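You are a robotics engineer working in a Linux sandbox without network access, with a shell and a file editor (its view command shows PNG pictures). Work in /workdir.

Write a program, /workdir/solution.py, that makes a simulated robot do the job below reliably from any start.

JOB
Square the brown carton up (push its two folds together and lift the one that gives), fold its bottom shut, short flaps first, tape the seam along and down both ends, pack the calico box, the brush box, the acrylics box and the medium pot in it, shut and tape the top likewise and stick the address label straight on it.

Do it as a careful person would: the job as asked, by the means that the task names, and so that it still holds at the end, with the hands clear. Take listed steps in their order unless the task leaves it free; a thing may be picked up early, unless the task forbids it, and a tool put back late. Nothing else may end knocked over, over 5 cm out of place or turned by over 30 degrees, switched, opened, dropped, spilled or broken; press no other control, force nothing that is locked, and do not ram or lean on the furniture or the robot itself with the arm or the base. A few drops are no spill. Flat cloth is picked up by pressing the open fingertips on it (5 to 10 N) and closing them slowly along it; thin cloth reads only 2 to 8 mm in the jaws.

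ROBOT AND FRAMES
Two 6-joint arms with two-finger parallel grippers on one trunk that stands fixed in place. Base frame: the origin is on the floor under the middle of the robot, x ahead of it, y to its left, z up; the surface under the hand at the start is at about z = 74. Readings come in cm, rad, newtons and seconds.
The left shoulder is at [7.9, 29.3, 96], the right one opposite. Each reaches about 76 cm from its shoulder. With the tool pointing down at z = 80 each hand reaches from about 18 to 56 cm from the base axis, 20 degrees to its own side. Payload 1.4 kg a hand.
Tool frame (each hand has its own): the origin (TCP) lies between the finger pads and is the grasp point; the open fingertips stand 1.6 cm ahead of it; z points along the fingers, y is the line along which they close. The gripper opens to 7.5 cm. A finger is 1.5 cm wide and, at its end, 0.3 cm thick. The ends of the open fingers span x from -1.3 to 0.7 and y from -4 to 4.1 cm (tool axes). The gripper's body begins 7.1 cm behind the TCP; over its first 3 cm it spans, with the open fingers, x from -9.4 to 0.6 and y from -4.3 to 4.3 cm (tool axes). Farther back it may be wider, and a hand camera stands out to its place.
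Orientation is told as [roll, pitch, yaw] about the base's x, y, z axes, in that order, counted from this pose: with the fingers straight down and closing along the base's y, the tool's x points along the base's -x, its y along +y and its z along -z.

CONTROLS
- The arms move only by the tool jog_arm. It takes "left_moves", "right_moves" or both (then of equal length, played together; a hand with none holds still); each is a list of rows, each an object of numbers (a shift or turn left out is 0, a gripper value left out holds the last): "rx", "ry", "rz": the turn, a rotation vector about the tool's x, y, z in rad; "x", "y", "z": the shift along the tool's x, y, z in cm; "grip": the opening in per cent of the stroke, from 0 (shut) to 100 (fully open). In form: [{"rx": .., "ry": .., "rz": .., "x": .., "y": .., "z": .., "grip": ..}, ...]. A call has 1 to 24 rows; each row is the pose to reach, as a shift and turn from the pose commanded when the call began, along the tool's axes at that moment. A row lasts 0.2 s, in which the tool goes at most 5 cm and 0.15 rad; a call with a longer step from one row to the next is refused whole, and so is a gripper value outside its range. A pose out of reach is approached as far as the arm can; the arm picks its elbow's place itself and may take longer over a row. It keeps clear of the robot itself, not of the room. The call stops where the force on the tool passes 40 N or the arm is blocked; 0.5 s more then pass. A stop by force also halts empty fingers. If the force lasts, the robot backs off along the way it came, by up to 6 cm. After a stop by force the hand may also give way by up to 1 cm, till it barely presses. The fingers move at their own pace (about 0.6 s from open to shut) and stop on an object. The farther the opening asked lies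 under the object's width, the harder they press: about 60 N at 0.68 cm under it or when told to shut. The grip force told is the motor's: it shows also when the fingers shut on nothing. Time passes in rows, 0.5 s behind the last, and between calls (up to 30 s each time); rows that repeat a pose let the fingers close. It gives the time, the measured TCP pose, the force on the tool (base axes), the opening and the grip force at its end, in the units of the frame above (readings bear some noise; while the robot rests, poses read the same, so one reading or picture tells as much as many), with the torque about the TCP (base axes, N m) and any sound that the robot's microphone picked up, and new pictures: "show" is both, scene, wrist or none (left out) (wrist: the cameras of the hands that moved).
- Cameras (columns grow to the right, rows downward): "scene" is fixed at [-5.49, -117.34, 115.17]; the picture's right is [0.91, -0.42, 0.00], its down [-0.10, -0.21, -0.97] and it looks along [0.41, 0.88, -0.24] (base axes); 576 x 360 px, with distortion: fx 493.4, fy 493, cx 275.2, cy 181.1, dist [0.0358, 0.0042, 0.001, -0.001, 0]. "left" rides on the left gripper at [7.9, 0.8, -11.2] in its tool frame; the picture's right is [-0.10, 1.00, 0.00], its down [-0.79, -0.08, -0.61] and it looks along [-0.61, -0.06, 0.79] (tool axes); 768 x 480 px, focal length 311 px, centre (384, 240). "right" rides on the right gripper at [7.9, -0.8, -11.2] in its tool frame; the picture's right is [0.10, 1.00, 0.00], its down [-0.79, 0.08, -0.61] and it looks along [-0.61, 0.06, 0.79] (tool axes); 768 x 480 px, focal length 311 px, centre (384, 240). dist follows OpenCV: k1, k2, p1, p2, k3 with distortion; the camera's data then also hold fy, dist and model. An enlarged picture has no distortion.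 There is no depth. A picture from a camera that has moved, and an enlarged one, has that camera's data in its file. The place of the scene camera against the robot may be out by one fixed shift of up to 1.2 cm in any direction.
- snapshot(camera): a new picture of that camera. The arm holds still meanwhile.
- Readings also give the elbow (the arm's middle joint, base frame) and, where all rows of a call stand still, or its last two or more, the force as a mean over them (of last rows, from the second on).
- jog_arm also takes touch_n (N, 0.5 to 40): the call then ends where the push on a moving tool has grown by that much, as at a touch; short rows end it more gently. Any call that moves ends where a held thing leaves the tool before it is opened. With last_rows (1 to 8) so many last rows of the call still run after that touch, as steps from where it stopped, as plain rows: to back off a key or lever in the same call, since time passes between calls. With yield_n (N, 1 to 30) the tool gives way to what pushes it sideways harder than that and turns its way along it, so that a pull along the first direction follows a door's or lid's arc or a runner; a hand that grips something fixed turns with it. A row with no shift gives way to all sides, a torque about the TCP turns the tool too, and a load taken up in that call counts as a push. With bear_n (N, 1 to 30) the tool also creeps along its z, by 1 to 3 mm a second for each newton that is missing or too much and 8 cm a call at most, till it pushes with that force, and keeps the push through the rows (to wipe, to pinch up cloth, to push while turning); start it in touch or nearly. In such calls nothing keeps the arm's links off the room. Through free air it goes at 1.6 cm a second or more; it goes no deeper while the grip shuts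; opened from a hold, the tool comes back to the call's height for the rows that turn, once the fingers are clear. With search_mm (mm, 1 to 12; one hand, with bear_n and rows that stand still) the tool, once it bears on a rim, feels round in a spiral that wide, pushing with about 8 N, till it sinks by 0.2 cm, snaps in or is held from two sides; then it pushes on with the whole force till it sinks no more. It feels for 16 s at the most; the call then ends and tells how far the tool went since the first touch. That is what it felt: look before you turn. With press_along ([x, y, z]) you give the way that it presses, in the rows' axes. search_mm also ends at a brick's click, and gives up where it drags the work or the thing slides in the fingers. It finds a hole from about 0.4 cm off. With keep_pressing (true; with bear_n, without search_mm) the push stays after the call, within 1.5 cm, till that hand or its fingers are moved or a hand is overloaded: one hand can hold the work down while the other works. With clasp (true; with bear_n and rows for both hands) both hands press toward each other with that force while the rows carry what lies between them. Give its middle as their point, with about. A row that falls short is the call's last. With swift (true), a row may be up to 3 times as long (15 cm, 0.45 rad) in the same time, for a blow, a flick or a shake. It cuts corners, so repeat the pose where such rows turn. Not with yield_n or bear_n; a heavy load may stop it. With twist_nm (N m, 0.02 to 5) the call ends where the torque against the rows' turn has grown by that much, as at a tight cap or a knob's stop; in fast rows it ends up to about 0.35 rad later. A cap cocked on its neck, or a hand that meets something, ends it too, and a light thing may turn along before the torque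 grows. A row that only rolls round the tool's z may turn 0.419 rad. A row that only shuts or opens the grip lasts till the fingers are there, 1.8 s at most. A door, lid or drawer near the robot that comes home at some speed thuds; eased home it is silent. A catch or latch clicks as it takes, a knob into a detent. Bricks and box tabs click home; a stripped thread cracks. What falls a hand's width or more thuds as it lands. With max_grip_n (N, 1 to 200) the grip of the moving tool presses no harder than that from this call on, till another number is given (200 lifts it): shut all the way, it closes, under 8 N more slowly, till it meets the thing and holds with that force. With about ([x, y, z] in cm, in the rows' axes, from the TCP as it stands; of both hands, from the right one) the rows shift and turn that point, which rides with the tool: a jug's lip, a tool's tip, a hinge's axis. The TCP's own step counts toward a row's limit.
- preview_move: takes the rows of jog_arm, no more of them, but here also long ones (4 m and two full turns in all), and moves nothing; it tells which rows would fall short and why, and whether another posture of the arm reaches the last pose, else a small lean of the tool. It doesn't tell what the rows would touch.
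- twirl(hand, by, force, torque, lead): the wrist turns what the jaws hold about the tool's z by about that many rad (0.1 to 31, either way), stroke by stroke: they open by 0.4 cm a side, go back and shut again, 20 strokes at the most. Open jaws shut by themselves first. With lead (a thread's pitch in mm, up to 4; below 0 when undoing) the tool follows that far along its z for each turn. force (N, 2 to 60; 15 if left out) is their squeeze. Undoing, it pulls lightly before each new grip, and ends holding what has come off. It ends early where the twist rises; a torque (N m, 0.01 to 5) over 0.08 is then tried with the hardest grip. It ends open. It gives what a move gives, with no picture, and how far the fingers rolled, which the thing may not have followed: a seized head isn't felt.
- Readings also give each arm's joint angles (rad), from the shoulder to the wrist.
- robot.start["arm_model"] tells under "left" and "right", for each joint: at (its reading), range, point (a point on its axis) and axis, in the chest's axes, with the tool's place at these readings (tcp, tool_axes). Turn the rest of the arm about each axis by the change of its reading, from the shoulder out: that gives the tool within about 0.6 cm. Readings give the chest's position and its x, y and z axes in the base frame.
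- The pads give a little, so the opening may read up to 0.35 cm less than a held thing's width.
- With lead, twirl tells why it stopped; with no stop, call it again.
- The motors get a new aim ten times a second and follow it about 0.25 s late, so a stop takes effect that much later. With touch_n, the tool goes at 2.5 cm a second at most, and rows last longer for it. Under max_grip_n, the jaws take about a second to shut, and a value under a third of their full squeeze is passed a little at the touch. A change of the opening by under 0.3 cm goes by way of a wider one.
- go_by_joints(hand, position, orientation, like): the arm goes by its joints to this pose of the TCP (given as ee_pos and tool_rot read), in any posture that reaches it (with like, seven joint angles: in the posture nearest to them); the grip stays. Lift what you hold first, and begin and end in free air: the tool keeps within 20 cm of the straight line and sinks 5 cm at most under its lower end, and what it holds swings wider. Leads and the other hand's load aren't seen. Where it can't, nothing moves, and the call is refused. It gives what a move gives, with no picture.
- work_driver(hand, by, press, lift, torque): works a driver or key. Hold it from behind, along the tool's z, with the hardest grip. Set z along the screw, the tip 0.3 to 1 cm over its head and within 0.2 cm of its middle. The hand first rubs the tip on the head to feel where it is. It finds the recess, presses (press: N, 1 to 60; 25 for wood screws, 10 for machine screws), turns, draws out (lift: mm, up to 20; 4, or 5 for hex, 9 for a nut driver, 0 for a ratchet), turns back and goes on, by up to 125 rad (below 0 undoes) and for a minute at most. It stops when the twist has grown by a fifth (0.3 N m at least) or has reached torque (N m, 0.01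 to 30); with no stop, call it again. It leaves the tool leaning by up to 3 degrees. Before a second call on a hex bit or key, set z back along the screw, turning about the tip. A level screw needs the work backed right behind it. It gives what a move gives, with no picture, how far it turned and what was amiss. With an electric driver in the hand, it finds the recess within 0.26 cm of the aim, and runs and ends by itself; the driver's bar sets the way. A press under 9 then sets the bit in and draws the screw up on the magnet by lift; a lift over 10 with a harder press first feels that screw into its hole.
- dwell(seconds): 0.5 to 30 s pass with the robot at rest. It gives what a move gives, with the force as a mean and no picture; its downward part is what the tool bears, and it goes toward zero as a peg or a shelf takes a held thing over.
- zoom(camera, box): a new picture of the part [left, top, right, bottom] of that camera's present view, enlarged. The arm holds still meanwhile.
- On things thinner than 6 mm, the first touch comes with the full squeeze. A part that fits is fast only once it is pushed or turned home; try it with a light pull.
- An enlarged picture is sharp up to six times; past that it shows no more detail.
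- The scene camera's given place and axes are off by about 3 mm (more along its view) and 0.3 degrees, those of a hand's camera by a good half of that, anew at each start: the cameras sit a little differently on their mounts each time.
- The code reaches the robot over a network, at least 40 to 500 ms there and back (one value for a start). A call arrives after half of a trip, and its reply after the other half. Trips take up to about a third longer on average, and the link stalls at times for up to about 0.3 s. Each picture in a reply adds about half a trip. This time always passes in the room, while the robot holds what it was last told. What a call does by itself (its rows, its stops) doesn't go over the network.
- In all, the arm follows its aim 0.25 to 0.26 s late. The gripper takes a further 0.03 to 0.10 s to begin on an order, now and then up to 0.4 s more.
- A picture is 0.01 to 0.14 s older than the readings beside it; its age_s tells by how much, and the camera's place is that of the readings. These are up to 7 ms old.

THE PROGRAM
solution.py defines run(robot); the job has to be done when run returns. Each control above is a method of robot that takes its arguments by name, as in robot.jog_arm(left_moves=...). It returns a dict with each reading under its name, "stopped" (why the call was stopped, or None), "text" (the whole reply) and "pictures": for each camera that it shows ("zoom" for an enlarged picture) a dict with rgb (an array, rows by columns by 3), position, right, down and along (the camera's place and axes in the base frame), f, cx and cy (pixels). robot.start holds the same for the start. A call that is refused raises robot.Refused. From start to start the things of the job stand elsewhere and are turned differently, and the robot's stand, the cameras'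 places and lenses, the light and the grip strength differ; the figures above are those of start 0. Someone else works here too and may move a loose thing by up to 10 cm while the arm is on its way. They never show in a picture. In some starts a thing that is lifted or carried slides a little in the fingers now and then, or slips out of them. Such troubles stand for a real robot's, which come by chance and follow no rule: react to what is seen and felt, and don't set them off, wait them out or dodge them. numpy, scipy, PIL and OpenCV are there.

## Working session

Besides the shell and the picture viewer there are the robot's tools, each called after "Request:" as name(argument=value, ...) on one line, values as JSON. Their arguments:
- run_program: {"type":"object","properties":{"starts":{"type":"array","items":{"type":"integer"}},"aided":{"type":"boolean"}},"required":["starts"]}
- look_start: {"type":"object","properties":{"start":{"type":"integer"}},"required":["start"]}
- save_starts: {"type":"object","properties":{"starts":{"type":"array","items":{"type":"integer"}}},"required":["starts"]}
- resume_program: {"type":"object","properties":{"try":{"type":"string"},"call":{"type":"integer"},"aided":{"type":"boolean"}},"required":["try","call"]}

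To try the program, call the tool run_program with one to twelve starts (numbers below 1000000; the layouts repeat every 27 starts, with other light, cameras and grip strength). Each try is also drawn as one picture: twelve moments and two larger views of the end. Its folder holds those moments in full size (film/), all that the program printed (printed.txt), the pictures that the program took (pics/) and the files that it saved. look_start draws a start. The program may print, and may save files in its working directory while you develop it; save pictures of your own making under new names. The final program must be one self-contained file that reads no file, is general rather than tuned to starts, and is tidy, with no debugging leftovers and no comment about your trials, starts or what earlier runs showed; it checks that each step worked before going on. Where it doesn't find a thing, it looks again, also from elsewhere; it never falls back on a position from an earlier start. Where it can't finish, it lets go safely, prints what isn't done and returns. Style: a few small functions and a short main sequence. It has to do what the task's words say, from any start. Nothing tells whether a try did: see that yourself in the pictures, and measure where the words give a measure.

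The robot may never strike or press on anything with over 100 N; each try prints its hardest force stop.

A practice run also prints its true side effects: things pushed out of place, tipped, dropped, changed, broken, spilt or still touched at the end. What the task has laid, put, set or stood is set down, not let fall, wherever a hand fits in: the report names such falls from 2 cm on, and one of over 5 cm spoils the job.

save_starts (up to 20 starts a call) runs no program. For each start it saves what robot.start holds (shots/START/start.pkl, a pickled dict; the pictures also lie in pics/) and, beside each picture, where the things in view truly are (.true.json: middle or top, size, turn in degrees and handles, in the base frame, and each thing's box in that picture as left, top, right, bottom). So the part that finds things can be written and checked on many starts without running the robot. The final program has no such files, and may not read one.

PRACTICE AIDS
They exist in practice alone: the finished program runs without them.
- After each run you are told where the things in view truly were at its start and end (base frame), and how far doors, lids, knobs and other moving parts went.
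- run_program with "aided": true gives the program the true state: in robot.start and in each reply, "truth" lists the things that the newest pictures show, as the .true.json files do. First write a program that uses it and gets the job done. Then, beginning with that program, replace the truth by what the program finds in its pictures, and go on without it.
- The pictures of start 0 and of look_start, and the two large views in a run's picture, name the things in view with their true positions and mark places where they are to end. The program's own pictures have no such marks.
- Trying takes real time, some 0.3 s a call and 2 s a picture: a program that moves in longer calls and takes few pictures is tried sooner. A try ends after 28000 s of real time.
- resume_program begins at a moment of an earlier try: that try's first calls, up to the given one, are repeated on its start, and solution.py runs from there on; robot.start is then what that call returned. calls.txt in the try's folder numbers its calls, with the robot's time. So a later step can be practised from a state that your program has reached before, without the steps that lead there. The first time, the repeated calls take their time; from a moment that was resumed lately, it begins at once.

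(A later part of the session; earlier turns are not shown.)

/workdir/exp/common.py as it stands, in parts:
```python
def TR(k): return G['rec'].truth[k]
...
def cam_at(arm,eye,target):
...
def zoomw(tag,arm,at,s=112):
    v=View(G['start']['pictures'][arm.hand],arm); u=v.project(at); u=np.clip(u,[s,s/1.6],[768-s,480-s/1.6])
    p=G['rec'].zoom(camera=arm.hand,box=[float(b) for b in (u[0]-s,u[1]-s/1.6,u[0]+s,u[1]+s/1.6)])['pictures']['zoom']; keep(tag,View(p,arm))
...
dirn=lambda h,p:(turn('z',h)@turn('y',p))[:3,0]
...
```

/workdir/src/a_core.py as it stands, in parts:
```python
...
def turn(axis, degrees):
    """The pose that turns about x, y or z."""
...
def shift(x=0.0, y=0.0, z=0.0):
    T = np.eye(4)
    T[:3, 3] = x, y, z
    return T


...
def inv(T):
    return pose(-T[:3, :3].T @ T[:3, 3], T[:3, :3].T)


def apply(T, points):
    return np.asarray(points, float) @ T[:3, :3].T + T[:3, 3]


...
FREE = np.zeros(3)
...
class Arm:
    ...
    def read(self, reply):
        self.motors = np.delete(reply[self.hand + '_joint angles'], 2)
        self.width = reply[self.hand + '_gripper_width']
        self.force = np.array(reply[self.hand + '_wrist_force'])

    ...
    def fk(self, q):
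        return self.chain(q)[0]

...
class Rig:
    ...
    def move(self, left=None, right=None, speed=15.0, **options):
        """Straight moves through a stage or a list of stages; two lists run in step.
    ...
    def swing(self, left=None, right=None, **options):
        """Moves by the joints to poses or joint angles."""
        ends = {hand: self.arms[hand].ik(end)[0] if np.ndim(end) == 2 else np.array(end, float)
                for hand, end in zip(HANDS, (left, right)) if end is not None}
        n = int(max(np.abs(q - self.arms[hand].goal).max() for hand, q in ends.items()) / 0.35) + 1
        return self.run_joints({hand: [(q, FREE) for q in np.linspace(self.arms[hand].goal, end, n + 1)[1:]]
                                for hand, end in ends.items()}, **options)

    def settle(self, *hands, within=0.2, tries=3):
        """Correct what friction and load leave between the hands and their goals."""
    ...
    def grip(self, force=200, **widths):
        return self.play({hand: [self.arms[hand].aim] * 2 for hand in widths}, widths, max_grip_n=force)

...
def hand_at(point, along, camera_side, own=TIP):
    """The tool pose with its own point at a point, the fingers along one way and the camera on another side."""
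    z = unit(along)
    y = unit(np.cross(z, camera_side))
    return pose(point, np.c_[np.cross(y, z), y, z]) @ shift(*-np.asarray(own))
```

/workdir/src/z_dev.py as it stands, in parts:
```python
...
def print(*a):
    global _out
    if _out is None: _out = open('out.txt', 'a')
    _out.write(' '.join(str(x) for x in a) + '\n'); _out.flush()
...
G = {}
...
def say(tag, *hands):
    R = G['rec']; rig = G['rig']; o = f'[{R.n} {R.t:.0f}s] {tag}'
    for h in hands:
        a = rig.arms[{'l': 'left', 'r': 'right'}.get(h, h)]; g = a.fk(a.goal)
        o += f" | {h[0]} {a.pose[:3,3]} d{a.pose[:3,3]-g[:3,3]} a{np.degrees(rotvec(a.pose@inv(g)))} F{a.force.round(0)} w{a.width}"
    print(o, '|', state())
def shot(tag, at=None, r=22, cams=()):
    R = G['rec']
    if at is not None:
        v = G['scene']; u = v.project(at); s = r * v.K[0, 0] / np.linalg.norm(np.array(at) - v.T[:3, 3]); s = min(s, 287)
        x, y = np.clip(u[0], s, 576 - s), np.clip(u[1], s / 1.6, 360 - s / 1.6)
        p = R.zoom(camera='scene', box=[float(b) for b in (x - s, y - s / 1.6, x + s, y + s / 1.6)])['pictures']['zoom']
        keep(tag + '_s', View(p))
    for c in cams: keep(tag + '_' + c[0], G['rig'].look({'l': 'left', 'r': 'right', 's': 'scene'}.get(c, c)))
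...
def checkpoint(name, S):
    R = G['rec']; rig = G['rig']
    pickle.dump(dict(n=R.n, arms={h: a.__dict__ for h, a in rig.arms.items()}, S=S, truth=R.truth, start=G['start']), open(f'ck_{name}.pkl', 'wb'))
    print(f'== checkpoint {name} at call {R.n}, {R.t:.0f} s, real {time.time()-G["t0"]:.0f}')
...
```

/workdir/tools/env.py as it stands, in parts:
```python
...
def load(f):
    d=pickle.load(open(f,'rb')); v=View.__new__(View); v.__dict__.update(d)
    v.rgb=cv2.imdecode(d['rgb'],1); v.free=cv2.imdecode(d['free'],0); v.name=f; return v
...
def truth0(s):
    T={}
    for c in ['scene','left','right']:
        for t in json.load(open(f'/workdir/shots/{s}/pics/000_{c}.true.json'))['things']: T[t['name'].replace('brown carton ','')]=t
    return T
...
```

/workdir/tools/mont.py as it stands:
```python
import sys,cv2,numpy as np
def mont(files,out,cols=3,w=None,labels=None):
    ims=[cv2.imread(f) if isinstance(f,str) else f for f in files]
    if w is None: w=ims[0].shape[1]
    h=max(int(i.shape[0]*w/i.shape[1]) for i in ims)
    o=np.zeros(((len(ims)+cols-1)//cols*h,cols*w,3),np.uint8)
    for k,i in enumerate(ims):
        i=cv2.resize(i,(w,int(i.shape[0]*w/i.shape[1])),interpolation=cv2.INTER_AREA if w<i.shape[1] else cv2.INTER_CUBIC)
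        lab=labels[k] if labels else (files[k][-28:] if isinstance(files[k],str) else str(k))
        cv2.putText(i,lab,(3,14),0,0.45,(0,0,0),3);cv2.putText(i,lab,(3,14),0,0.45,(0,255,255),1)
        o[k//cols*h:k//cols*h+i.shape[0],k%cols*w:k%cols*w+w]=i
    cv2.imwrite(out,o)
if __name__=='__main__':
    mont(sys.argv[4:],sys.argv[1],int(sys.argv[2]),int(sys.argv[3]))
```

View /workdir/tmp/a.png

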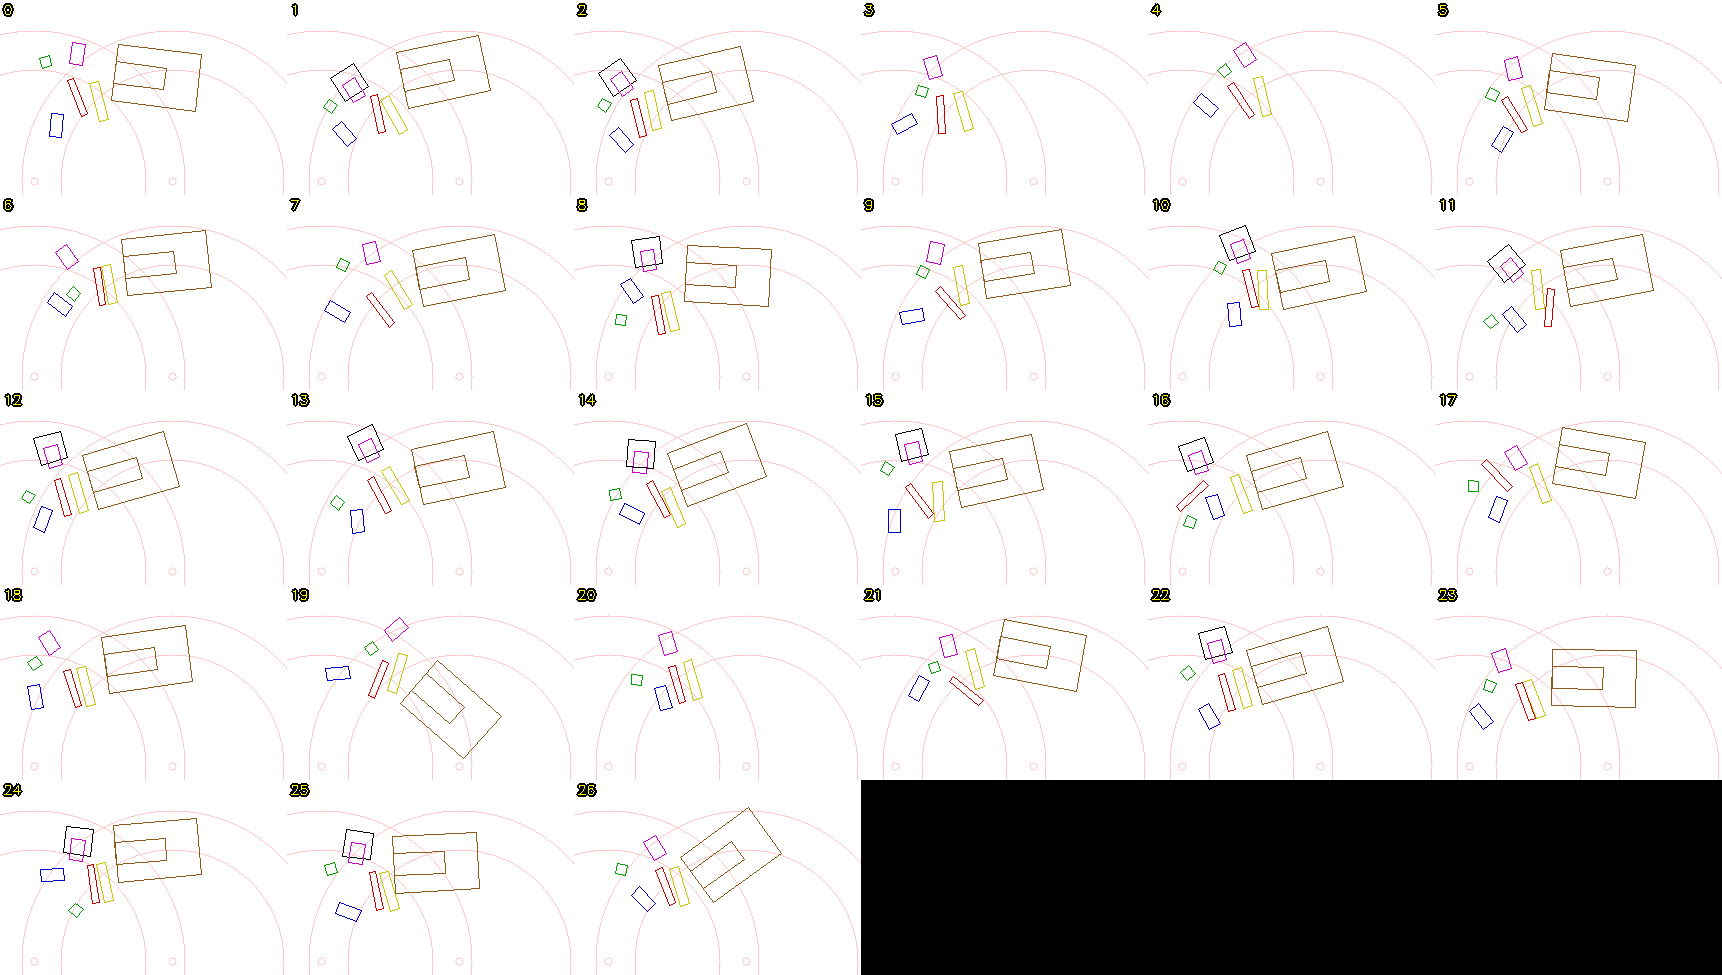

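```bash
cd /workdir && python3 -c "
exec(open('tools/env.py').read())
for s in (22,1,2,14):
    T=truth0(s)
    for k in T:
        if 'label' in k or 'goal' in k: print(s,T[k])
print(list(T))
ck=pickle.load(open('runs/008_start22/ck_cal.pkl','rb'))
for k,t in ck['truth'].items(): print(k,{a:b for a,b in t.items() if a not in ('name','box')})
"; ls runs/023_start22/v runs/007_start22/v; ls runs/054_start22
```

```text
22 {'name': 'address label', 'centre': [56.1, 14.8, 81.5], 'size': [6.0, 9.0, 0.0], 'yaw': -74.0, 'tilt': 0, 'foot_top_z': [81.4, 81.6], 'box': [577, 324, 614, 370]}
22 {'name': 'label feeder', 'centre': [59.8, 15.8, 77.7], 'size': [12.0, 11.8, 7.5], 'yaw': -74.0, 'tilt': 0, 'foot_top_z': [74.0, 81.5], 'box': [553, 297, 633, 389]}
1 {'name': 'address label', 'centre': [45.8, 15.9, 81.5], 'size': [6.0, 9.0, 0.0], 'yaw': -57.0, 'tilt': 0, 'foot_top_z': [81.4, 81.6], 'box': [556, 236, 613, 296]}
1 {'name': 'label feeder', 'centre': [49.0, 17.9, 77.7], 'size': [12.0, 11.8, 7.5], 'yaw': -57.0, 'tilt': 0, 'foot_top_z': [74.0, 81.5], 'box': [513, 208, 639, 310]}
2 {'name': 'address label', 'centre': [48.4, 24.1, 81.5], 'size': [6.0, 9.0, 0.0], 'yaw': -55.0, 'tilt': 0, 'foot_top_z': [81.4, 81.6], 'box': [570, 270, 623, 319]}
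2 {'name': 'label feeder', 'centre': [51.5, 26.2, 77.7], 'size': [12.0, 11.8, 7.5], 'yaw': -55.0, 'tilt': 0, 'foot_top_z': [74.0, 81.5], 'box': [536, 244, 645, 334]}
14 {'name': 'address label', 'centre': [53.5, 16.1, 81.5], 'size': [6.0, 9.0, 0.0], 'yaw': -94.0, 'tilt': 0, 'foot_top_z': [81.4, 81.6], 'box': [545, 271, 593, 304]}
14 {'name': 'label feeder', 'centre': [57.3, 15.8, 77.7], 'size': [12.0, 11.8, 7.5], 'yaw': -94.0, 'tilt': 0, 'foot_top_z': [74.0, 81.5], 'box': [516, 253, 597, 313]}
['brown carton', 'calico box', 'inside', 'brush box', 'acrylics box', 'medium pot', 'address label', 'left bottom flap', 'front bottom flap', 'label feeder', 'left wall', 'back bottom flap', 'left top flap', 'right bottom flap', 'front top flap', 'back wall']
brown carton {'centre': [47.9, -12.0, 74.2], 'size': [22.0, 9.6, 0.4], 'yaw': -74.0, 'tilt': 0, 'foot_top_z': [74.0, 74.3]}
calico box {'centre': [40.2, 4.0, 75.8], 'size': [17.0, 4.0, 3.6], 'yaw': 16.0, 'tilt': 0, 'foot_top_z': [74.0, 77.6]}
inside {'top': [43.8, -13.2, 81.8], 'size': [20.8, 13.8], 'yaw': -74.0}
brush box {'centre': [38.2, 10.7, 75.0], 'size': [16.5, 3.0, 2.0], 'yaw': 16.0, 'tilt': 0, 'foot_top_z': [74.0, 76.0]}
acrylics box {'centre': [27.9, 18.3, 75.7], 'size': [10.0, 5.2, 3.4], 'yaw': -150.0, 'tilt': 0, 'foot_top_z': [74.0, 77.4]}
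medium pot {'centre': [46.8, 27.6, 75.9], 'size': [4.4, 4.4, 3.8], 'yaw': 43.0, 'tilt': 0, 'foot_top_z': [74.0, 77.8]}
address label {'centre': [56.1, 14.8, 81.5], 'size': [6.0, 9.0, 0.0], 'yaw': -74.0, 'tilt': 0, 'foot_top_z': [81.4, 81.6]}
left bottom flap {'centre': [39.0, -10.9, 74.8], 'handles': [[36.8, -14.1, 74.9]], 'moves': 'turns', 'axis': [0.28, -0.96, 0.03], 'pivot': [42.7, -9.9, 74.8], 'now': 0.0, 'shut_open': [90.0, 0.0]}
front bottom flap {'centre': [39.6, -14.4, 74.2], 'handles': [[35.7, -11.8, 74.2]], 'moves': 'turns', 'axis': [-0.28, 0.96, 0.0], 'pivot': [43.3, -13.4, 74.2], 'now': 0.0, 'shut_open': [90.0, 0.0]}
left wall {'centre': [46.9, -8.7, 74.8], 'moves': 'turns', 'axis': [-0.96, -0.28, 0.0], 'pivot': [49.0, -15.9, 74.9], 'now': 2.0, 'shut_open': [90.0, 0.0]}
back bottom flap {'centre': [43.7, -28.8, 75.1], 'handles': [[41.8, -33.1, 75.1]], 'moves': 'turns', 'axis': [0.28, -0.96, 0.0], 'pivot': [47.4, -27.8, 75.1], 'now': 0.0, 'shut_open': [90.0, 0.0]}
label feeder {'centre': [59.8, 15.8, 77.7], 'size': [12.0, 11.8, 7.5], 'yaw': -74.0, 'tilt': 0, 'foot_top_z': [74.0, 81.5]}
left top flap {'centre': [54.8, -6.4, 74.8], 'handles': [[57.7, -5.6, 74.8]], 'moves': 'turns', 'axis': [-0.28, 0.96, -0.03], 'pivot': [51.2, -7.4, 74.8], 'now': 0.0, 'shut_open': [90.0, 0.0]}
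right bottom flap {'centre': [45.1, -32.1, 74.4], 'handles': [[41.5, -30.6, 74.4]], 'moves': 'turns', 'axis': [-0.28, 0.96, -0.03], 'pivot': [48.7, -31.0, 74.4], 'now': -0.0, 'shut_open': [90.0, 0.0]}
back wall {'centre': [52.0, -26.4, 75.1], 'moves': 'turns', 'axis': [-0.96, -0.28, 0.0], 'pivot': [55.1, -37.0, 74.9], 'now': 178.0, 'shut_open': [90.0, 0.0]}
front top flap {'centre': [56.2, -9.7, 74.2], 'handles': [[59.0, -8.8, 74.2]], 'moves': 'turns', 'axis': [0.28, -0.96, 0.0], 'pivot': [52.5, -10.7, 74.2], 'now': 0.0, 'shut_open': [90.0, 0.0]}
right wall {'centre': [53.0, -29.8, 74.4], 'moves': 'turns', 'axis': [-0.96, -0.28, 0.0], 'pivot': [50.9, -22.6, 74.3], 'now': 2.0, 'shut_open': [90.0, 0.0]}
back top flap {'centre': [60.3, -24.1, 75.1], 'handles': [[63.2, -23.2, 75.1]], 'moves': 'turns', 'axis': [-0.28, 0.96, 0.0], 'pivot': [56.6, -25.1, 75.1], 'now': 0.0, 'shut_open': [90.0, 0.0]}
right top flap {'centre': [60.9, -27.5, 74.4], 'handles': [[63.8, -26.7, 74.4]], 'moves': 'turns', 'axis': [0.28, -0.96, 0.03], 'pivot': [57.2, -28.6, 74.4], 'now': -0.0, 'shut_open': [90.0, 0.0]}
brown brush pot {'centre': [19.8, 59.4, 80.2], 'size': [7.8, 7.8, 10.5], 'yaw': -45.0, 'tilt': 0, 'foot_top_z': [75.0, 85.5]}
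used round brush {'centre': [20.5, 57.3, 84.1], 'size': [19.0, 0.8, 0.8], 'yaw': -45.0, 'tilt': 59, 'foot_top_z': [75.7, 92.4]}
used flat brush {'centre': [21.5, 57.6, 84.6], 'size': [20.5, 0.8, 0.8], 'yaw': -45.0, 'tilt': 58, 'foot_top_z': [75.7, 93.5]}
runs/007_start22/v:
015_sv00.jpg
015_sv00.pkl
015_sv01.jpg
015_sv01.pkl
015_sv02.jpg
015_sv02.pkl
015_sv03.jpg
015_sv03.pkl
015_sv04.jpg
015_sv04.pkl
015_sv05.jpg
015_sv05.pkl
015_sv06.jpg
015_sv06.pkl
015_sv07.jpg
015_sv07.pkl
015_sv08.jpg
015_sv08.pkl
015_sv09.jpg
015_sv09.pkl
015_sv10.jpg
015_sv10.pkl
015_sv11.jpg
015_sv11.pkl

runs/023_start22/v:
017_g0.jpg
017_g0.pkl
018_z0.jpg
018_z0.pkl
021_g1.jpg
021_g1.pkl
022_z1.jpg
022_z1.pkl
025_g2.jpg
025_g2.pkl
026_z2.jpg
026_z2.pkl
029_g3.jpg
029_g3.pkl
030_z3.jpg
030_z3.pkl
033_g4.jpg
033_g4.pkl
034_z4.jpg
034_z4.pkl
calls.txt
ck_down.pkl
ck_pre.pkl
film
film.png
log.pkl
out.txt
pics
printed.txt
solution.py
v
```

```bash
cd /workdir && cat > exp/e40.py <<'EOF'
def lab():
    R=G['rec']
    if 'address label' in R.fresh: t=TR('address label'); print('   label',{a:b for a,b in t.items() if a not in('name','box')})
def experiment(rig,S):
    L,R=rig.left,rig.right; t=TR('address label'); B=S['B']=shift(*t['centre'])@turn('z',t['yaw']+90); at=apply(B,[-2,0,0])
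    P=lambda x,z=0,p=15: B@hand_at([x,0,z],dirn(0,p),[0,-1,0])
    rig.swing(P(-12,6),cam_at(R,apply(B,[-10,-20,8]),at),grips=dict(left=3),hold=3); zoomw('side',R,at,64); shot('far',cams='l'); lab()
    rig.move(P(-7),hold=2); rig.settle('left'); shot('pre',cams='l'); say('pre','l'); checkpoint('pre',S)
    rig.move(P(-3.1,-.1),speed=4,hold=2); shot('in',cams='l'); zoomw('in',R,at,64); say('in','l'); lab()
    rig.grip(10,left=0); zoomw('shut',R,at,64); say('shut','l'); lab()
    rig.move(P(-6,.3),speed=3); zoomw('pull',R,at,80); say('pull','l'); lab()
    rig.move([P(-13,1),P(-14,4)],speed=4); zoomw('off',R,apply(B,[-9,0,2]),112); shot('off',cams='l'); say('off','l'); lab(); checkpoint('off',S)
EOF
./mk exp/e40.py runs/008_start22/ck_cal.pkl
```

```text
05:26:23
room 0.9277670771492071
   [16] !! LR 2.2 tipA-tipA
   [17] !! LR 2.2 tipA-tipA
   [20] !! LR 2.3 finB-tipA
[21 0s] pre | l [48.  12
   [22] !! LR 2.1 j5-finA
[24 0s] in | l [51.8 13.
   [25] !! LR 2.1 j5-finA / lG -0.1 tipA-address label
[26 0s] shut | l [51.8 1
   [27] !! LR 2.1 finB-tipA / lG -0.1 tipA-address label
[28 0s] pull | l [48.9 1
   [29] !! limit left [0.82, 0.61, 2.63, -1.11, 2.63, 2.05] / LR 2.0 finB-tipA
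[31 0s] off | l [41.2 10
end 31 calls 0 s real 0 cpu 1
```

```bash
cd /workdir && sed -i 's/dirn(0,p),\[0,-1,0\])/dirn(0,p),[0,1,0])/; s/\[-10,-20,8\]/[-5,-25,8]/' exp/e40.py && ./mk exp/e40.py runs/008_start22/ck_cal.pkl
```

```text
05:26:29
room 0.43602821724335317
   [16] !! LR 3.0 body-finA
   [17] !! LR 3.0 body-finA
   [20] !! LR 2.2 body-tipA
[21 0s] pre | l [47.9 12
   [22] !! LR 0.6 body-tipA
[24 0s] in | l [51.6 13.
   [25] !! LR 0.6 body-tipA / lG -0.2 tipB-address label
[26 0s] shut | l [51.6 1
   [27] !! LR 1.0 finA-tipA / lG 0.0 tipB-address label
[28 0s] pull | l [48.7 1
   [29] !! LR 2.6 body-finA
[31 0s] off | l [41.  10
end 31 calls 0 s real 1 cpu 1
```

Request:
resume_program(try="008_start22", call=15, aided=true)

```text
start 22: the program ran to its end; ended at 44 s after 19 calls; force stops 0; side effects: kit label is still touched; picture: runs/056_start22/film.png
truly, at the start (base frame, cm): brown carton middle [47.9, -12.0, 74.2], turned -74.0 degrees; calico box middle [40.2, 4.0, 75.8], turned 16.0 degrees; brown carton inside top [43.8, -13.2, 81.8], turned -74.0 degrees; brush box middle [38.2, 10.7, 75.0], turned 16.0 degrees; acrylics box middle [27.9, 18.3, 75.7], turned -150.0 degrees; medium pot middle [46.8, 27.6, 75.9], turned 43.0 degrees; address label middle [56.1, 14.8, 81.5], turned -74.0 degrees; brown carton left bottom flap middle [39.0, -10.9, 74.8], turned to 0.0 degrees (shut 90.0, open 0.0); brown carton front bottom flap middle [39.6, -14.4, 74.2], turned to 0.0 degrees (shut 90.0, open 0.0); brown carton left wall middle [46.9, -8.7, 74.8], turned to 2.0 degrees (shut 90.0, open 0.0); brown carton back bottom flap middle [43.7, -28.8, 75.1], turned to 0.0 degrees (shut 90.0, open 0.0); label feeder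 middle [59.8, 15.8, 77.7], turned -74.0 degrees; brown carton left top flap middle [54.8, -6.4, 74.8], turned to 0.0 degrees (shut 90.0, open 0.0); brown carton right bottom flap middle [45.1, -32.1, 74.4], turned to -0.0 degrees (shut 90.0, open 0.0); brown carton back wall middle [52.0, -26.4, 75.1], turned to 178.0 degrees (shut 90.0, open 0.0); brown carton front top flap middle [56.2, -9.7, 74.2], turned to 0.0 degrees (shut 90.0, open 0.0)
truly, at the end (base frame, cm): calico box middle [40.2, 4.0, 75.8], turned 16.0 degrees; brown carton inside top [43.8, -13.2, 81.8], turned -74.0 degrees; brush box middle [38.2, 10.7, 75.0], turned 16.0 degrees; acrylics box middle [27.9, 18.3, 75.7], turned -150.0 degrees; medium pot middle [46.8, 27.6, 75.9], turned 43.0 degrees; address label middle [44.8, 11.8, 83.9], turned -75.0 degrees; brown carton left top flap middle [54.8, -6.4, 74.8], turned to 0.0 degrees (shut 90.0, open 0.0); brown carton left wall middle [46.9, -8.7, 74.8], turned to 2.0 degrees (shut 90.0, open 0.0); brown carton front top flap middle [56.2, -9.7, 74.2], turned to 0.0 degrees (shut 90.0, open 0.0); label feeder middle [59.7, 15.8, 77.7], turned -74.0 degrees; brown carton left bottom flap middle [39.0, -10.9, 74.8], turned to 0.0 degrees (shut 90.0, open 0.0); brown carton front bottom flap middle [39.6, -14.4, 74.2], turned to 0.0 degrees (shut 90.0, open 0.0); brown carton back top flap middle [60.3, -24.1, 75.1], turned to 0.0 degrees (shut 90.0, open 0.0); brown carton back wall middle [52.0, -26.4, 75.1], turned to 178.0 degrees (shut 90.0, open 0.0); carton leaflet middle [82.1, -12.1, 87.3], turned -74.0 degrees; brown carton right top flap middle [60.9, -27.5, 74.4], turned to -0.0 degrees (shut 90.0, open 0.0)
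truly, parts that move: brown carton left bottom flap turns from 90 (shut) to 0 (open) degrees: 0 at the start, 0 to 0 on the way, 0 at the end; brown carton front bottom flap turns from 90 (shut) to 0 (open) degrees: 0 at the start, 0 to 0 on the way, 0 at the end; brown carton left wall turns from 90 (shut) to 0 (open) degrees: 2 at the start, 2 to 2 on the way, 2 at the end; brown carton back bottom flap turns from 90 (shut) to 0 (open) degrees: 0 at the start, 0 to 0 on the way, 0 at the end; brown carton left top flap turns from 90 (shut) to 0 (open) degrees: 0 at the start, 0 to 0 on the way, 0 at the end; brown carton right bottom flap turns from 90 (shut) to 0 (open) degrees: -0 at the start, -0 to -0 on the way, -0 at the end; brown carton back wall turns from 90 (shut) to 0 (open) degrees: 178 at the start, 178 to 178 on the way, 178 at the end; brown carton front top flap turns from 90 (shut) to 0 (open) degrees: 0 at the start, 0 to 0 on the way, 0 at the end
```

```bash
cd /workdir && ./show 3 600
```

```text
05:27:18
## runs/056_start22
room 0.43602821724335317
   label {'centre': [56.1, 14.8, 81.5], 'size': [6.0, 9.0, 0.0], 'yaw': -74.0, 'tilt': 0, 'foot_top_z': [81.4, 81.6]}
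[24 33s] pre | l [47.2 12.6 81.5] d[-0.6 -0.1 -0.4] a[ 0.1  0.7 -0.6] F[ 1. -0. -1.] w3.04 | C[47.9, -12.0, 74.2] y-74 t0? W 2 178 2? B l0 r-0? f0 b0? T l0 r-0 f0 b0
== checkpoint pre at call 24, 33 s, real 8
[27 35s] in | l [51.6 13.7 81.8] d[ 0.1 -0.1 -0. ] a[ 0.2  0.2 -0.2] F[-2.  0.  1.] w3.04 | C[47.9, -12.0, 74.2] y-74 t0? W 2 178 2? B l0 r-0? f0 b0? T l0 r-0 f0 b0
   label {'centre': [56.1, 14.8, 81.5], 'size': [6.0, 9.0, 0.0], 'yaw': -74.0, 'tilt': 0, 'foot_top_z': [81.4, 81.6]}
[29 38s] shut | l [51.7 13.7 82.3] d[ 0.2 -0.1  0.5] a[ 0.4 -1.   0.6] F[-2. -0.  2.] w0.03 | C[47.9, -12.0, 74.2] y-74 t0? W 2 178 2? B l0 r-0? f0 b0? T l0 r-0 f0 b0
   label {'centre': [56.2, 14.8, 81.9], 'size': [6.0, 9.0, 0.0], 'yaw': -74.0, 'tilt': 0, 'foot_top_z': [81.5, 82.3]}
[31 40s] pull | l [48.2 12.9 81.8] d[-0.5 -0.2 -0.4] a[-0.1  0.7 -0.2] F[ 2. -1. -2.] w0.03 | C[47.9, -12.0, 74.2] y-74 t0? W 2 178 2? B l0 r-0? f0 b0? T l0 r-0 f0 b0
   label {'centre': [52.6, 14.0, 81.5], 'size': [6.0, 9.0, 0.0], 'yaw': -74.0, 'tilt': 13, 'foot_top_z': [80.8, 82.1]}
[34 44s] off | l [40.7 10.9 85.6] d[-0.4  0.1 -0.3] a[-0.3  0.5 -0.3] F[ 2. -0. -1.] w0.03 | C[47.9, -12.0, 74.2] y-74 t0? W 2 178 2? B l0 r-0? f0 b0? T l0 r-0 f0 b0
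   label {'centre': [44.8, 11.8, 83.9], 'size': [6.0, 9.0, 0.0], 'yaw': -75.0, 'tilt': 23, 'foot_top_z': [82.2, 85.6]}
== checkpoint off at call 34, 44 s, real 22
end 34 calls 44 s real 22 cpu 1
```

View /workdir/tmp/a.png

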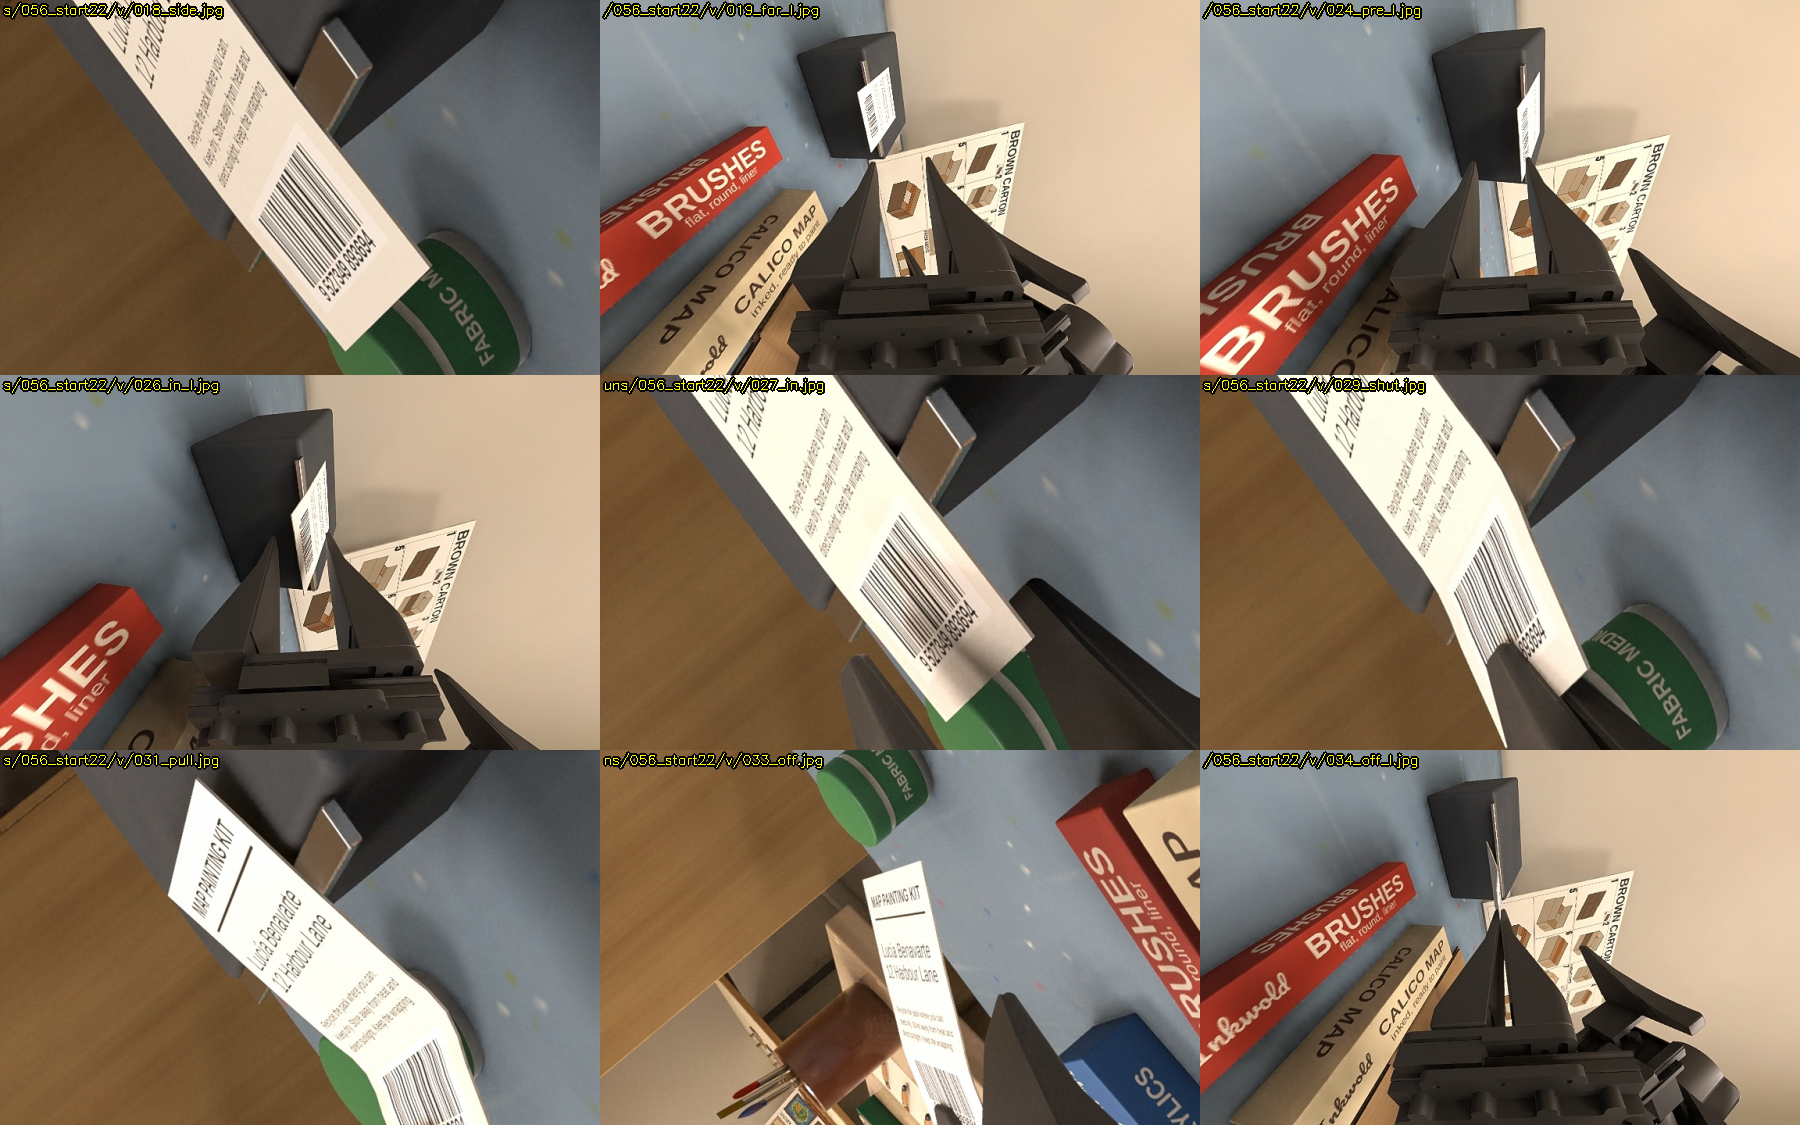

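```bash
cd /workdir && cat > exp/e41.py <<'EOF'
def lab():
    R=G['rec']
    if 'address label' in R.fresh: t=TR('address label'); print('   label',{a:b for a,b in t.items() if a not in('name','box','size')}, apply(inv(G['D']),t['centre']))
def experiment(rig,S):
    L,R=rig.left,rig.right; D=G['D']=shift(47,-8,75)@turn('z',-43); at=apply(D,[-1,0,1]); own=np.array([-.3,0,1.6])
    P=lambda x,z=0,p=33: D@hand_at([x,0,z],dirn(0,p),[0,1,0])
    Q=lambda x,y,z: D@hand_at([x,y,z],dirn(120,50),[0,0,-1])
    rig.move(shift(z=8)@L.fk(L.goal),shift(0,-15,5)@R.fk(R.goal))
    rig.swing(P(-1.4,10),Q(4,-3,8),grips=dict(right=0),hold=3)
    rig.move(P(-1.4,5.5),Q(4,-4,4),hold=2); rig.settle('left','right'); shot('pre',at,12,cams='r'); lab()
    rig.move([P(-1.6,4.5),P(-2.5,3)],speed=3); shot('touch',at,12); lab()
    rig.move([P(-2.9,2),P(-3,1)],speed=3); shot('low',at,12); lab(); say('low','l'); checkpoint('low',S)
    rig.move(right=[Q(3,0,2),Q(3,0,.3),(Q(3,0,.3),[0,0,-6]),(Q(0,0,.3),[0,0,-6])],speed=5); shot('press',at,12); lab(); say('press','r'); checkpoint('press',S)
    rig.move([P(-3,1.6)],grips=dict(left=1.6),hold=2); shot('open',at,12,cams='r'); lab()
    rig.move([P(-5.5,1.9)],speed=3); shot('back',at,12); lab(); say('back','l')
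    rig.move([P(-9,3)],speed=3); shot('back',at,12,cams='r'); lab(); say('back','l')
    rig.move(right=[Q(-3.8,0,.3),(Q(-3.8,0,.3),FREE),Q(-1,-2,6)],speed=5); shot('wiped',at,12,cams='r'); lab()
EOF
./mk exp/e41.py runs/056_start22/ck_off.pkl | grep -v label
```

```text
05:27:38
Traceback (most recent call last):
  File "/workdir/solution.py", line 563, in run
    experiment(rig, S)
    ~~~~~~~~~~^^^^^^^^
  File "/workdir/solution.py", line 611, in experiment
    rig.move(shift(z=8)@L.fk(L.goal),shift(0,-15,5)@R.fk(R.goal))
    ~~~~~~~~^^^^^^^^^^^^^^^^^^^^^^^^^^^^^^^^^^^^^^^^^^^^^^^^^^^^^
  File "/workdir/solution.py", line 269, in move
    raise Unfinished(f'the {hand} hand cannot reach {B[:3, 3].round()}')
sol.Unfinished: the right hand cannot reach [ 52. -13.  94.]

end 34 calls 0 s real 0 cpu 1
```

Request:
resume_program(try="056_start22", call=34, aided=true)

```text
start 22: the program ran to its end; ended at 44 s after 0 calls; force stops 0; side effects: kit label is still touched; picture: runs/057_start22/film.png
truly, at the start (base frame, cm): brown carton middle [47.9, -12.0, 74.2], turned -74.0 degrees; calico box middle [40.2, 4.0, 75.8], turned 16.0 degrees; brown carton inside top [43.8, -13.2, 81.8], turned -74.0 degrees; brush box middle [38.2, 10.7, 75.0], turned 16.0 degrees; acrylics box middle [27.9, 18.3, 75.7], turned -150.0 degrees; medium pot middle [46.8, 27.6, 75.9], turned 43.0 degrees; address label middle [56.1, 14.8, 81.5], turned -74.0 degrees; brown carton left bottom flap middle [39.0, -10.9, 74.8], turned to 0.0 degrees (shut 90.0, open 0.0); brown carton front bottom flap middle [39.6, -14.4, 74.2], turned to 0.0 degrees (shut 90.0, open 0.0); brown carton left wall middle [46.9, -8.7, 74.8], turned to 2.0 degrees (shut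 90.0, open 0.0); brown carton back bottom flap middle [43.7, -28.8, 75.1], turned to 0.0 degrees (shut 90.0, open 0.0); label feeder middle [59.8, 15.8, 77.7], turned -74.0 degrees; brown carton left top flap middle [54.8, -6.4, 74.8], turned to 0.0 degrees (shut 90.0, open 0.0); brown carton right bottom flap middle [45.1, -32.1, 74.4], turned to -0.0 degrees (shut 90.0, open 0.0); brown carton back wall middle [52.0, -26.4, 75.1], turned to 178.0 degrees (shut 90.0, open 0.0); brown carton front top flap middle [56.2, -9.7, 74.2], turned to 0.0 degrees (shut 90.0, open 0.0)
truly, at the end (base frame, cm): calico box middle [40.2, 4.0, 75.8], turned 16.0 degrees; brown carton inside top [43.8, -13.2, 81.8], turned -74.0 degrees; brush box middle [38.2, 10.7, 75.0], turned 16.0 degrees; acrylics box middle [27.9, 18.3, 75.7], turned -150.0 degrees; medium pot middle [46.8, 27.6, 75.9], turned 43.0 degrees; address label middle [44.8, 11.8, 83.9], turned -75.0 degrees; brown carton left top flap middle [54.8, -6.4, 74.8], turned to 0.0 degrees (shut 90.0, open 0.0); brown carton left wall middle [46.9, -8.7, 74.8], turned to 2.0 degrees (shut 90.0, open 0.0); brown carton front top flap middle [56.2, -9.7, 74.2], turned to 0.0 degrees (shut 90.0, open 0.0); label feeder middle [59.7, 15.8, 77.7], turned -74.0 degrees; brown carton left bottom flap middle [39.0, -10.9, 74.8], turned to 0.0 degrees (shut 90.0, open 0.0); brown carton front bottom flap middle [39.6, -14.4, 74.2], turned to 0.0 degrees (shut 90.0, open 0.0); brown carton back top flap middle [60.3, -24.1, 75.1], turned to 0.0 degrees (shut 90.0, open 0.0); brown carton back wall middle [52.0, -26.4, 75.1], turned to 178.0 degrees (shut 90.0, open 0.0); carton leaflet middle [82.1, -12.1, 87.3], turned -74.0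 degrees; brown carton right top flap middle [60.9, -27.5, 74.4], turned to -0.0 degrees (shut 90.0, open 0.0)
truly, parts that move: brown carton left bottom flap turns from 90 (shut) to 0 (open) degrees: 0 at the start, 0 to 0 on the way, 0 at the end; brown carton front bottom flap turns from 90 (shut) to 0 (open) degrees: 0 at the start, 0 to 0 on the way, 0 at the end; brown carton left wall turns from 90 (shut) to 0 (open) degrees: 2 at the start, 2 to 2 on the way, 2 at the end; brown carton back bottom flap turns from 90 (shut) to 0 (open) degrees: 0 at the start, 0 to 0 on the way, 0 at the end; brown carton left top flap turns from 90 (shut) to 0 (open) degrees: 0 at the start, 0 to 0 on the way, 0 at the end; brown carton right bottom flap turns from 90 (shut) to 0 (open) degrees: -0 at the start, -0 to -0 on the way, -0 at the end; brown carton back wall turns from 90 (shut) to 0 (open) degrees: 178 at the start, 178 to 178 on the way, 178 at the end; brown carton front top flap turns from 90 (shut) to 0 (open) degrees: 0 at the start, 0 to 0 on the way, 0 at the end
```

```bash
cd /workdir && ./show 4 450
```

```text
05:28:27
## runs/057_start22
Traceback (most recent call last):
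  File "solution.py", line 563, in run
    experiment(rig, S)
    ~~~~~~~~~~^^^^^^^^
  File "solution.py", line 611, in experiment
    rig.move(shift(z=8)@L.fk(L.goal),shift(0,-15,5)@R.fk(R.goal))
    ~~~~~~~~^^^^^^^^^^^^^^^^^^^^^^^^^^^^^^^^^^^^^^^^^^^^^^^^^^^^^
  File "solution.py", line 269, in move
    raise Unfinished(f'the {hand} hand cannot reach {B[:3, 3].round()}')
<run_path>.Unfinished: the right hand cannot reach [ 52. -13.  94.]

end 34 calls 44 s real 0 cpu 0
```

View /workdir/tmp/a.png

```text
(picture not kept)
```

```bash
cd /workdir && sed -i 's/rig.move(shift(z=8)@L.fk(L.goal),shift(0,-15,5)@R.fk(R.goal))/rig.swing(shift(z=8)@L.fk(L.goal),Q(6,-14,14))/' exp/e41.py && ./mk exp/e41.py runs/056_start22/ck_off.pkl | grep -v label
```

```text
05:28:32
[44 0s] low | l [44.  -4
[46 0s] press | r [47.  
[51 0s] back | l [42.2 -
[54 0s] back | l [39.6 -
end 57 calls 0 s real 1 cpu 1
```

Request:
resume_program(try="056_start22", call=34, aided=true)

```text
start 22: the program ran to its end; ended at 72 s after 25 calls; force stops 0; side effects: none; picture: runs/058_start22/film.png
truly, at the start (base frame, cm): brown carton middle [47.9, -12.0, 74.2], turned -74.0 degrees; calico box middle [40.2, 4.0, 75.8], turned 16.0 degrees; brown carton inside top [43.8, -13.2, 81.8], turned -74.0 degrees; brush box middle [38.2, 10.7, 75.0], turned 16.0 degrees; acrylics box middle [27.9, 18.3, 75.7], turned -150.0 degrees; medium pot middle [46.8, 27.6, 75.9], turned 43.0 degrees; address label middle [56.1, 14.8, 81.5], turned -74.0 degrees; brown carton left bottom flap middle [39.0, -10.9, 74.8], turned to 0.0 degrees (shut 90.0, open 0.0); brown carton front bottom flap middle [39.6, -14.4, 74.2], turned to 0.0 degrees (shut 90.0, open 0.0); brown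 carton left wall middle [46.9, -8.7, 74.8], turned to 2.0 degrees (shut 90.0, open 0.0); brown carton back bottom flap middle [43.7, -28.8, 75.1], turned to 0.0 degrees (shut 90.0, open 0.0); label feeder middle [59.8, 15.8, 77.7], turned -74.0 degrees; brown carton left top flap middle [54.8, -6.4, 74.8], turned to 0.0 degrees (shut 90.0, open 0.0); brown carton right bottom flap middle [45.1, -32.1, 74.4], turned to -0.0 degrees (shut 90.0, open 0.0); brown carton back wall middle [52.0, -26.4, 75.1], turned to 178.0 degrees (shut 90.0, open 0.0); brown carton front top flap middle [56.2, -9.7, 74.2], turned to 0.0 degrees (shut 90.0, open 0.0)
truly, at the end (base frame, cm): calico box middle [39.8, 4.5, 75.8], turned 13.0 degrees; brown carton inside top [41.7, -10.9, 81.8], turned -72.0 degrees; brush box middle [38.2, 10.7, 75.0], turned 16.0 degrees; medium pot middle [46.8, 27.6, 75.9], turned 43.0 degrees; address label middle [44.5, -5.0, 75.0], turned -130.0 degrees; brown carton left wall middle [44.7, -6.3, 74.8], turned to 2.0 degrees (shut 90.0, open 0.0); brown carton left bottom flap middle [36.8, -8.8, 74.8], turned to 0.0 degrees (shut 90.0, open 0.0); brown carton front bottom flap middle [37.5, -12.3, 74.2], turned to 0.0 degrees (shut 90.0, open 0.0); brown carton left top flap middle [52.5, -3.8, 74.8], turned to 0.0 degrees (shut 90.0, open 0.0); brown carton front top flap middle [54.0, -7.0, 74.2], turned to 0.1 degrees (shut 90.0, open 0.0); brown carton back wall middle [50.3, -23.9, 75.1], turned to 178.0 degrees (shut 90.0, open 0.0); brown carton back bottom flap middle [42.0, -26.5, 75.1], turned to 0.0 degrees (shut 90.0, open 0.0); brown carton back top flap middle [58.5, -21.3, 75.1], turned to 0.0 degrees (shut 90.0, open 0.0); brown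 carton right wall middle [51.3, -27.3, 74.4], turned to 2.0 degrees (shut 90.0, open 0.0); brown carton right bottom flap middle [43.5, -29.8, 74.4], turned to -0.0 degrees (shut 90.0, open 0.0); brown carton right top flap middle [59.2, -24.8, 74.4], turned to -0.0 degrees (shut 90.0, open 0.0)
truly, parts that move: brown carton left bottom flap turns from 90 (shut) to 0 (open) degrees: 0 at the start, 0 to 0 on the way, 0 at the end; brown carton front bottom flap turns from 90 (shut) to 0 (open) degrees: 0 at the start, 0 to 0 on the way, 0 at the end; brown carton left wall turns from 90 (shut) to 0 (open) degrees: 2 at the start, 2 to 2 on the way, 2 at the end; brown carton back bottom flap turns from 90 (shut) to 0 (open) degrees: 0 at the start, 0 to 0 on the way, 0 at the end; brown carton left top flap turns from 90 (shut) to 0 (open) degrees: 0 at the start, 0 to 0 on the way, 0 at the end; brown carton right bottom flap turns from 90 (shut) to 0 (open) degrees: -0 at the start, -0 to -0 on the way, -0 at the end; brown carton back wall turns from 90 (shut) to 0 (open) degrees: 178 at the start, 178 to 178 on the way, 178 at the end; brown carton front top flap turns from 90 (shut) to 0 (open) degrees: 0 at the start, 0 to 0.1 on the way, 0.1 at the end
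```

```bash
cd /workdir && ./show 4 450
```

```text
05:29:44
## runs/058_start22
   label {'centre': [47.8, -8.5, 78.5], 'yaw': -132.0, 'tilt': 39, 'foot_top_z': [75.7, 81.3]} [0.9 0.2 3.5]
   label {'centre': [47.2, -7.7, 76.7], 'yaw': -131.0, 'tilt': 20, 'foot_top_z': [75.0, 78.4]} [-0.1  0.4  1.7]
   label {'centre': [47.0, -7.5, 75.8], 'yaw': -131.0, 'tilt': 4, 'foot_top_z': [74.9, 76.7]} [-0.3  0.4  0.8]
[46 58s] low | l [44.  -4.3 76.9] d[0.  0.6 0. ] a[-0.7  0.4  1.8] F[-0.  0.  2.] w0.03 | C[47.9, -12.0, 74.2] y-74 t0? W 2 178 2 B l0 r-0 f0 b0 T l0 r-0? f0 b0
== checkpoint low at call 46, 58 s, real 22
   label {'centre': [47.0, -7.5, 75.8], 'yaw': -131.0, 'tilt': 1, 'foot_top_z': [74.9, 76.7]} [-0.3  0.4  0.8]
[48 62s] press | r [ 48.7 -10.6  76.6] d[ 2.  -1.3  0.3] a[-2.9 -4.8 -2. ] F[ 4. -2.  4.] w0.0 | C[47.9, -12.0, 74.2] y-74 t0? W 2 178 2 B l0 r-0? f0 b0 T l0 r-0 f0 b0
== checkpoint press at call 48, 62 s, real 29
   label {'centre': [46.7, -7.2, 75.5], 'yaw': -131.0, 'tilt': 2, 'foot_top_z': [74.9, 76.1]} [-0.8  0.4  0.5]
   label {'centre': [46.6, -7.1, 75.0], 'yaw': -131.0, 'tilt': 2, 'foot_top_z': [74.8, 75.2]} [-0.9  0.4  0. ]
[53 66s] back | l [41.8 -2.8 77.5] d[-0.4  0.3 -0.3] a[-0.2  0.4  0.9] F[ 3. -1. -2.] w1.62 | C[47.9, -12.0, 74.2] y-74 t0? W 2 178 2 B l0 r-0? f0 b0 T l0 r-0 f0 b0
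   label {'centre': [46.6, -7.1, 75.0], 'yaw': -131.0, 'tilt': 2, 'foot_top_z': [74.8, 75.2]} [-0.9  0.4  0. ]
[56 68s] back | l [39.  -0.6 78.6] d[-0.6  0.2 -0.3] a[-0.1  0.7  0.5] F[ 1. -1. -2.] w1.62 | C[47.9, -12.0, 74.2] y-74 t0? W 2 178 2 B l0 r-0? f0 b0 T l0 r-0 f0 b0
   label {'centre': [44.5, -5.0, 75.0], 'yaw': -130.0, 'tilt': 2, 'foot_top_z': [74.8, 75.2]} [-3.9  0.5  0. ]
end 59 calls 72 s real 45 cpu 1
```

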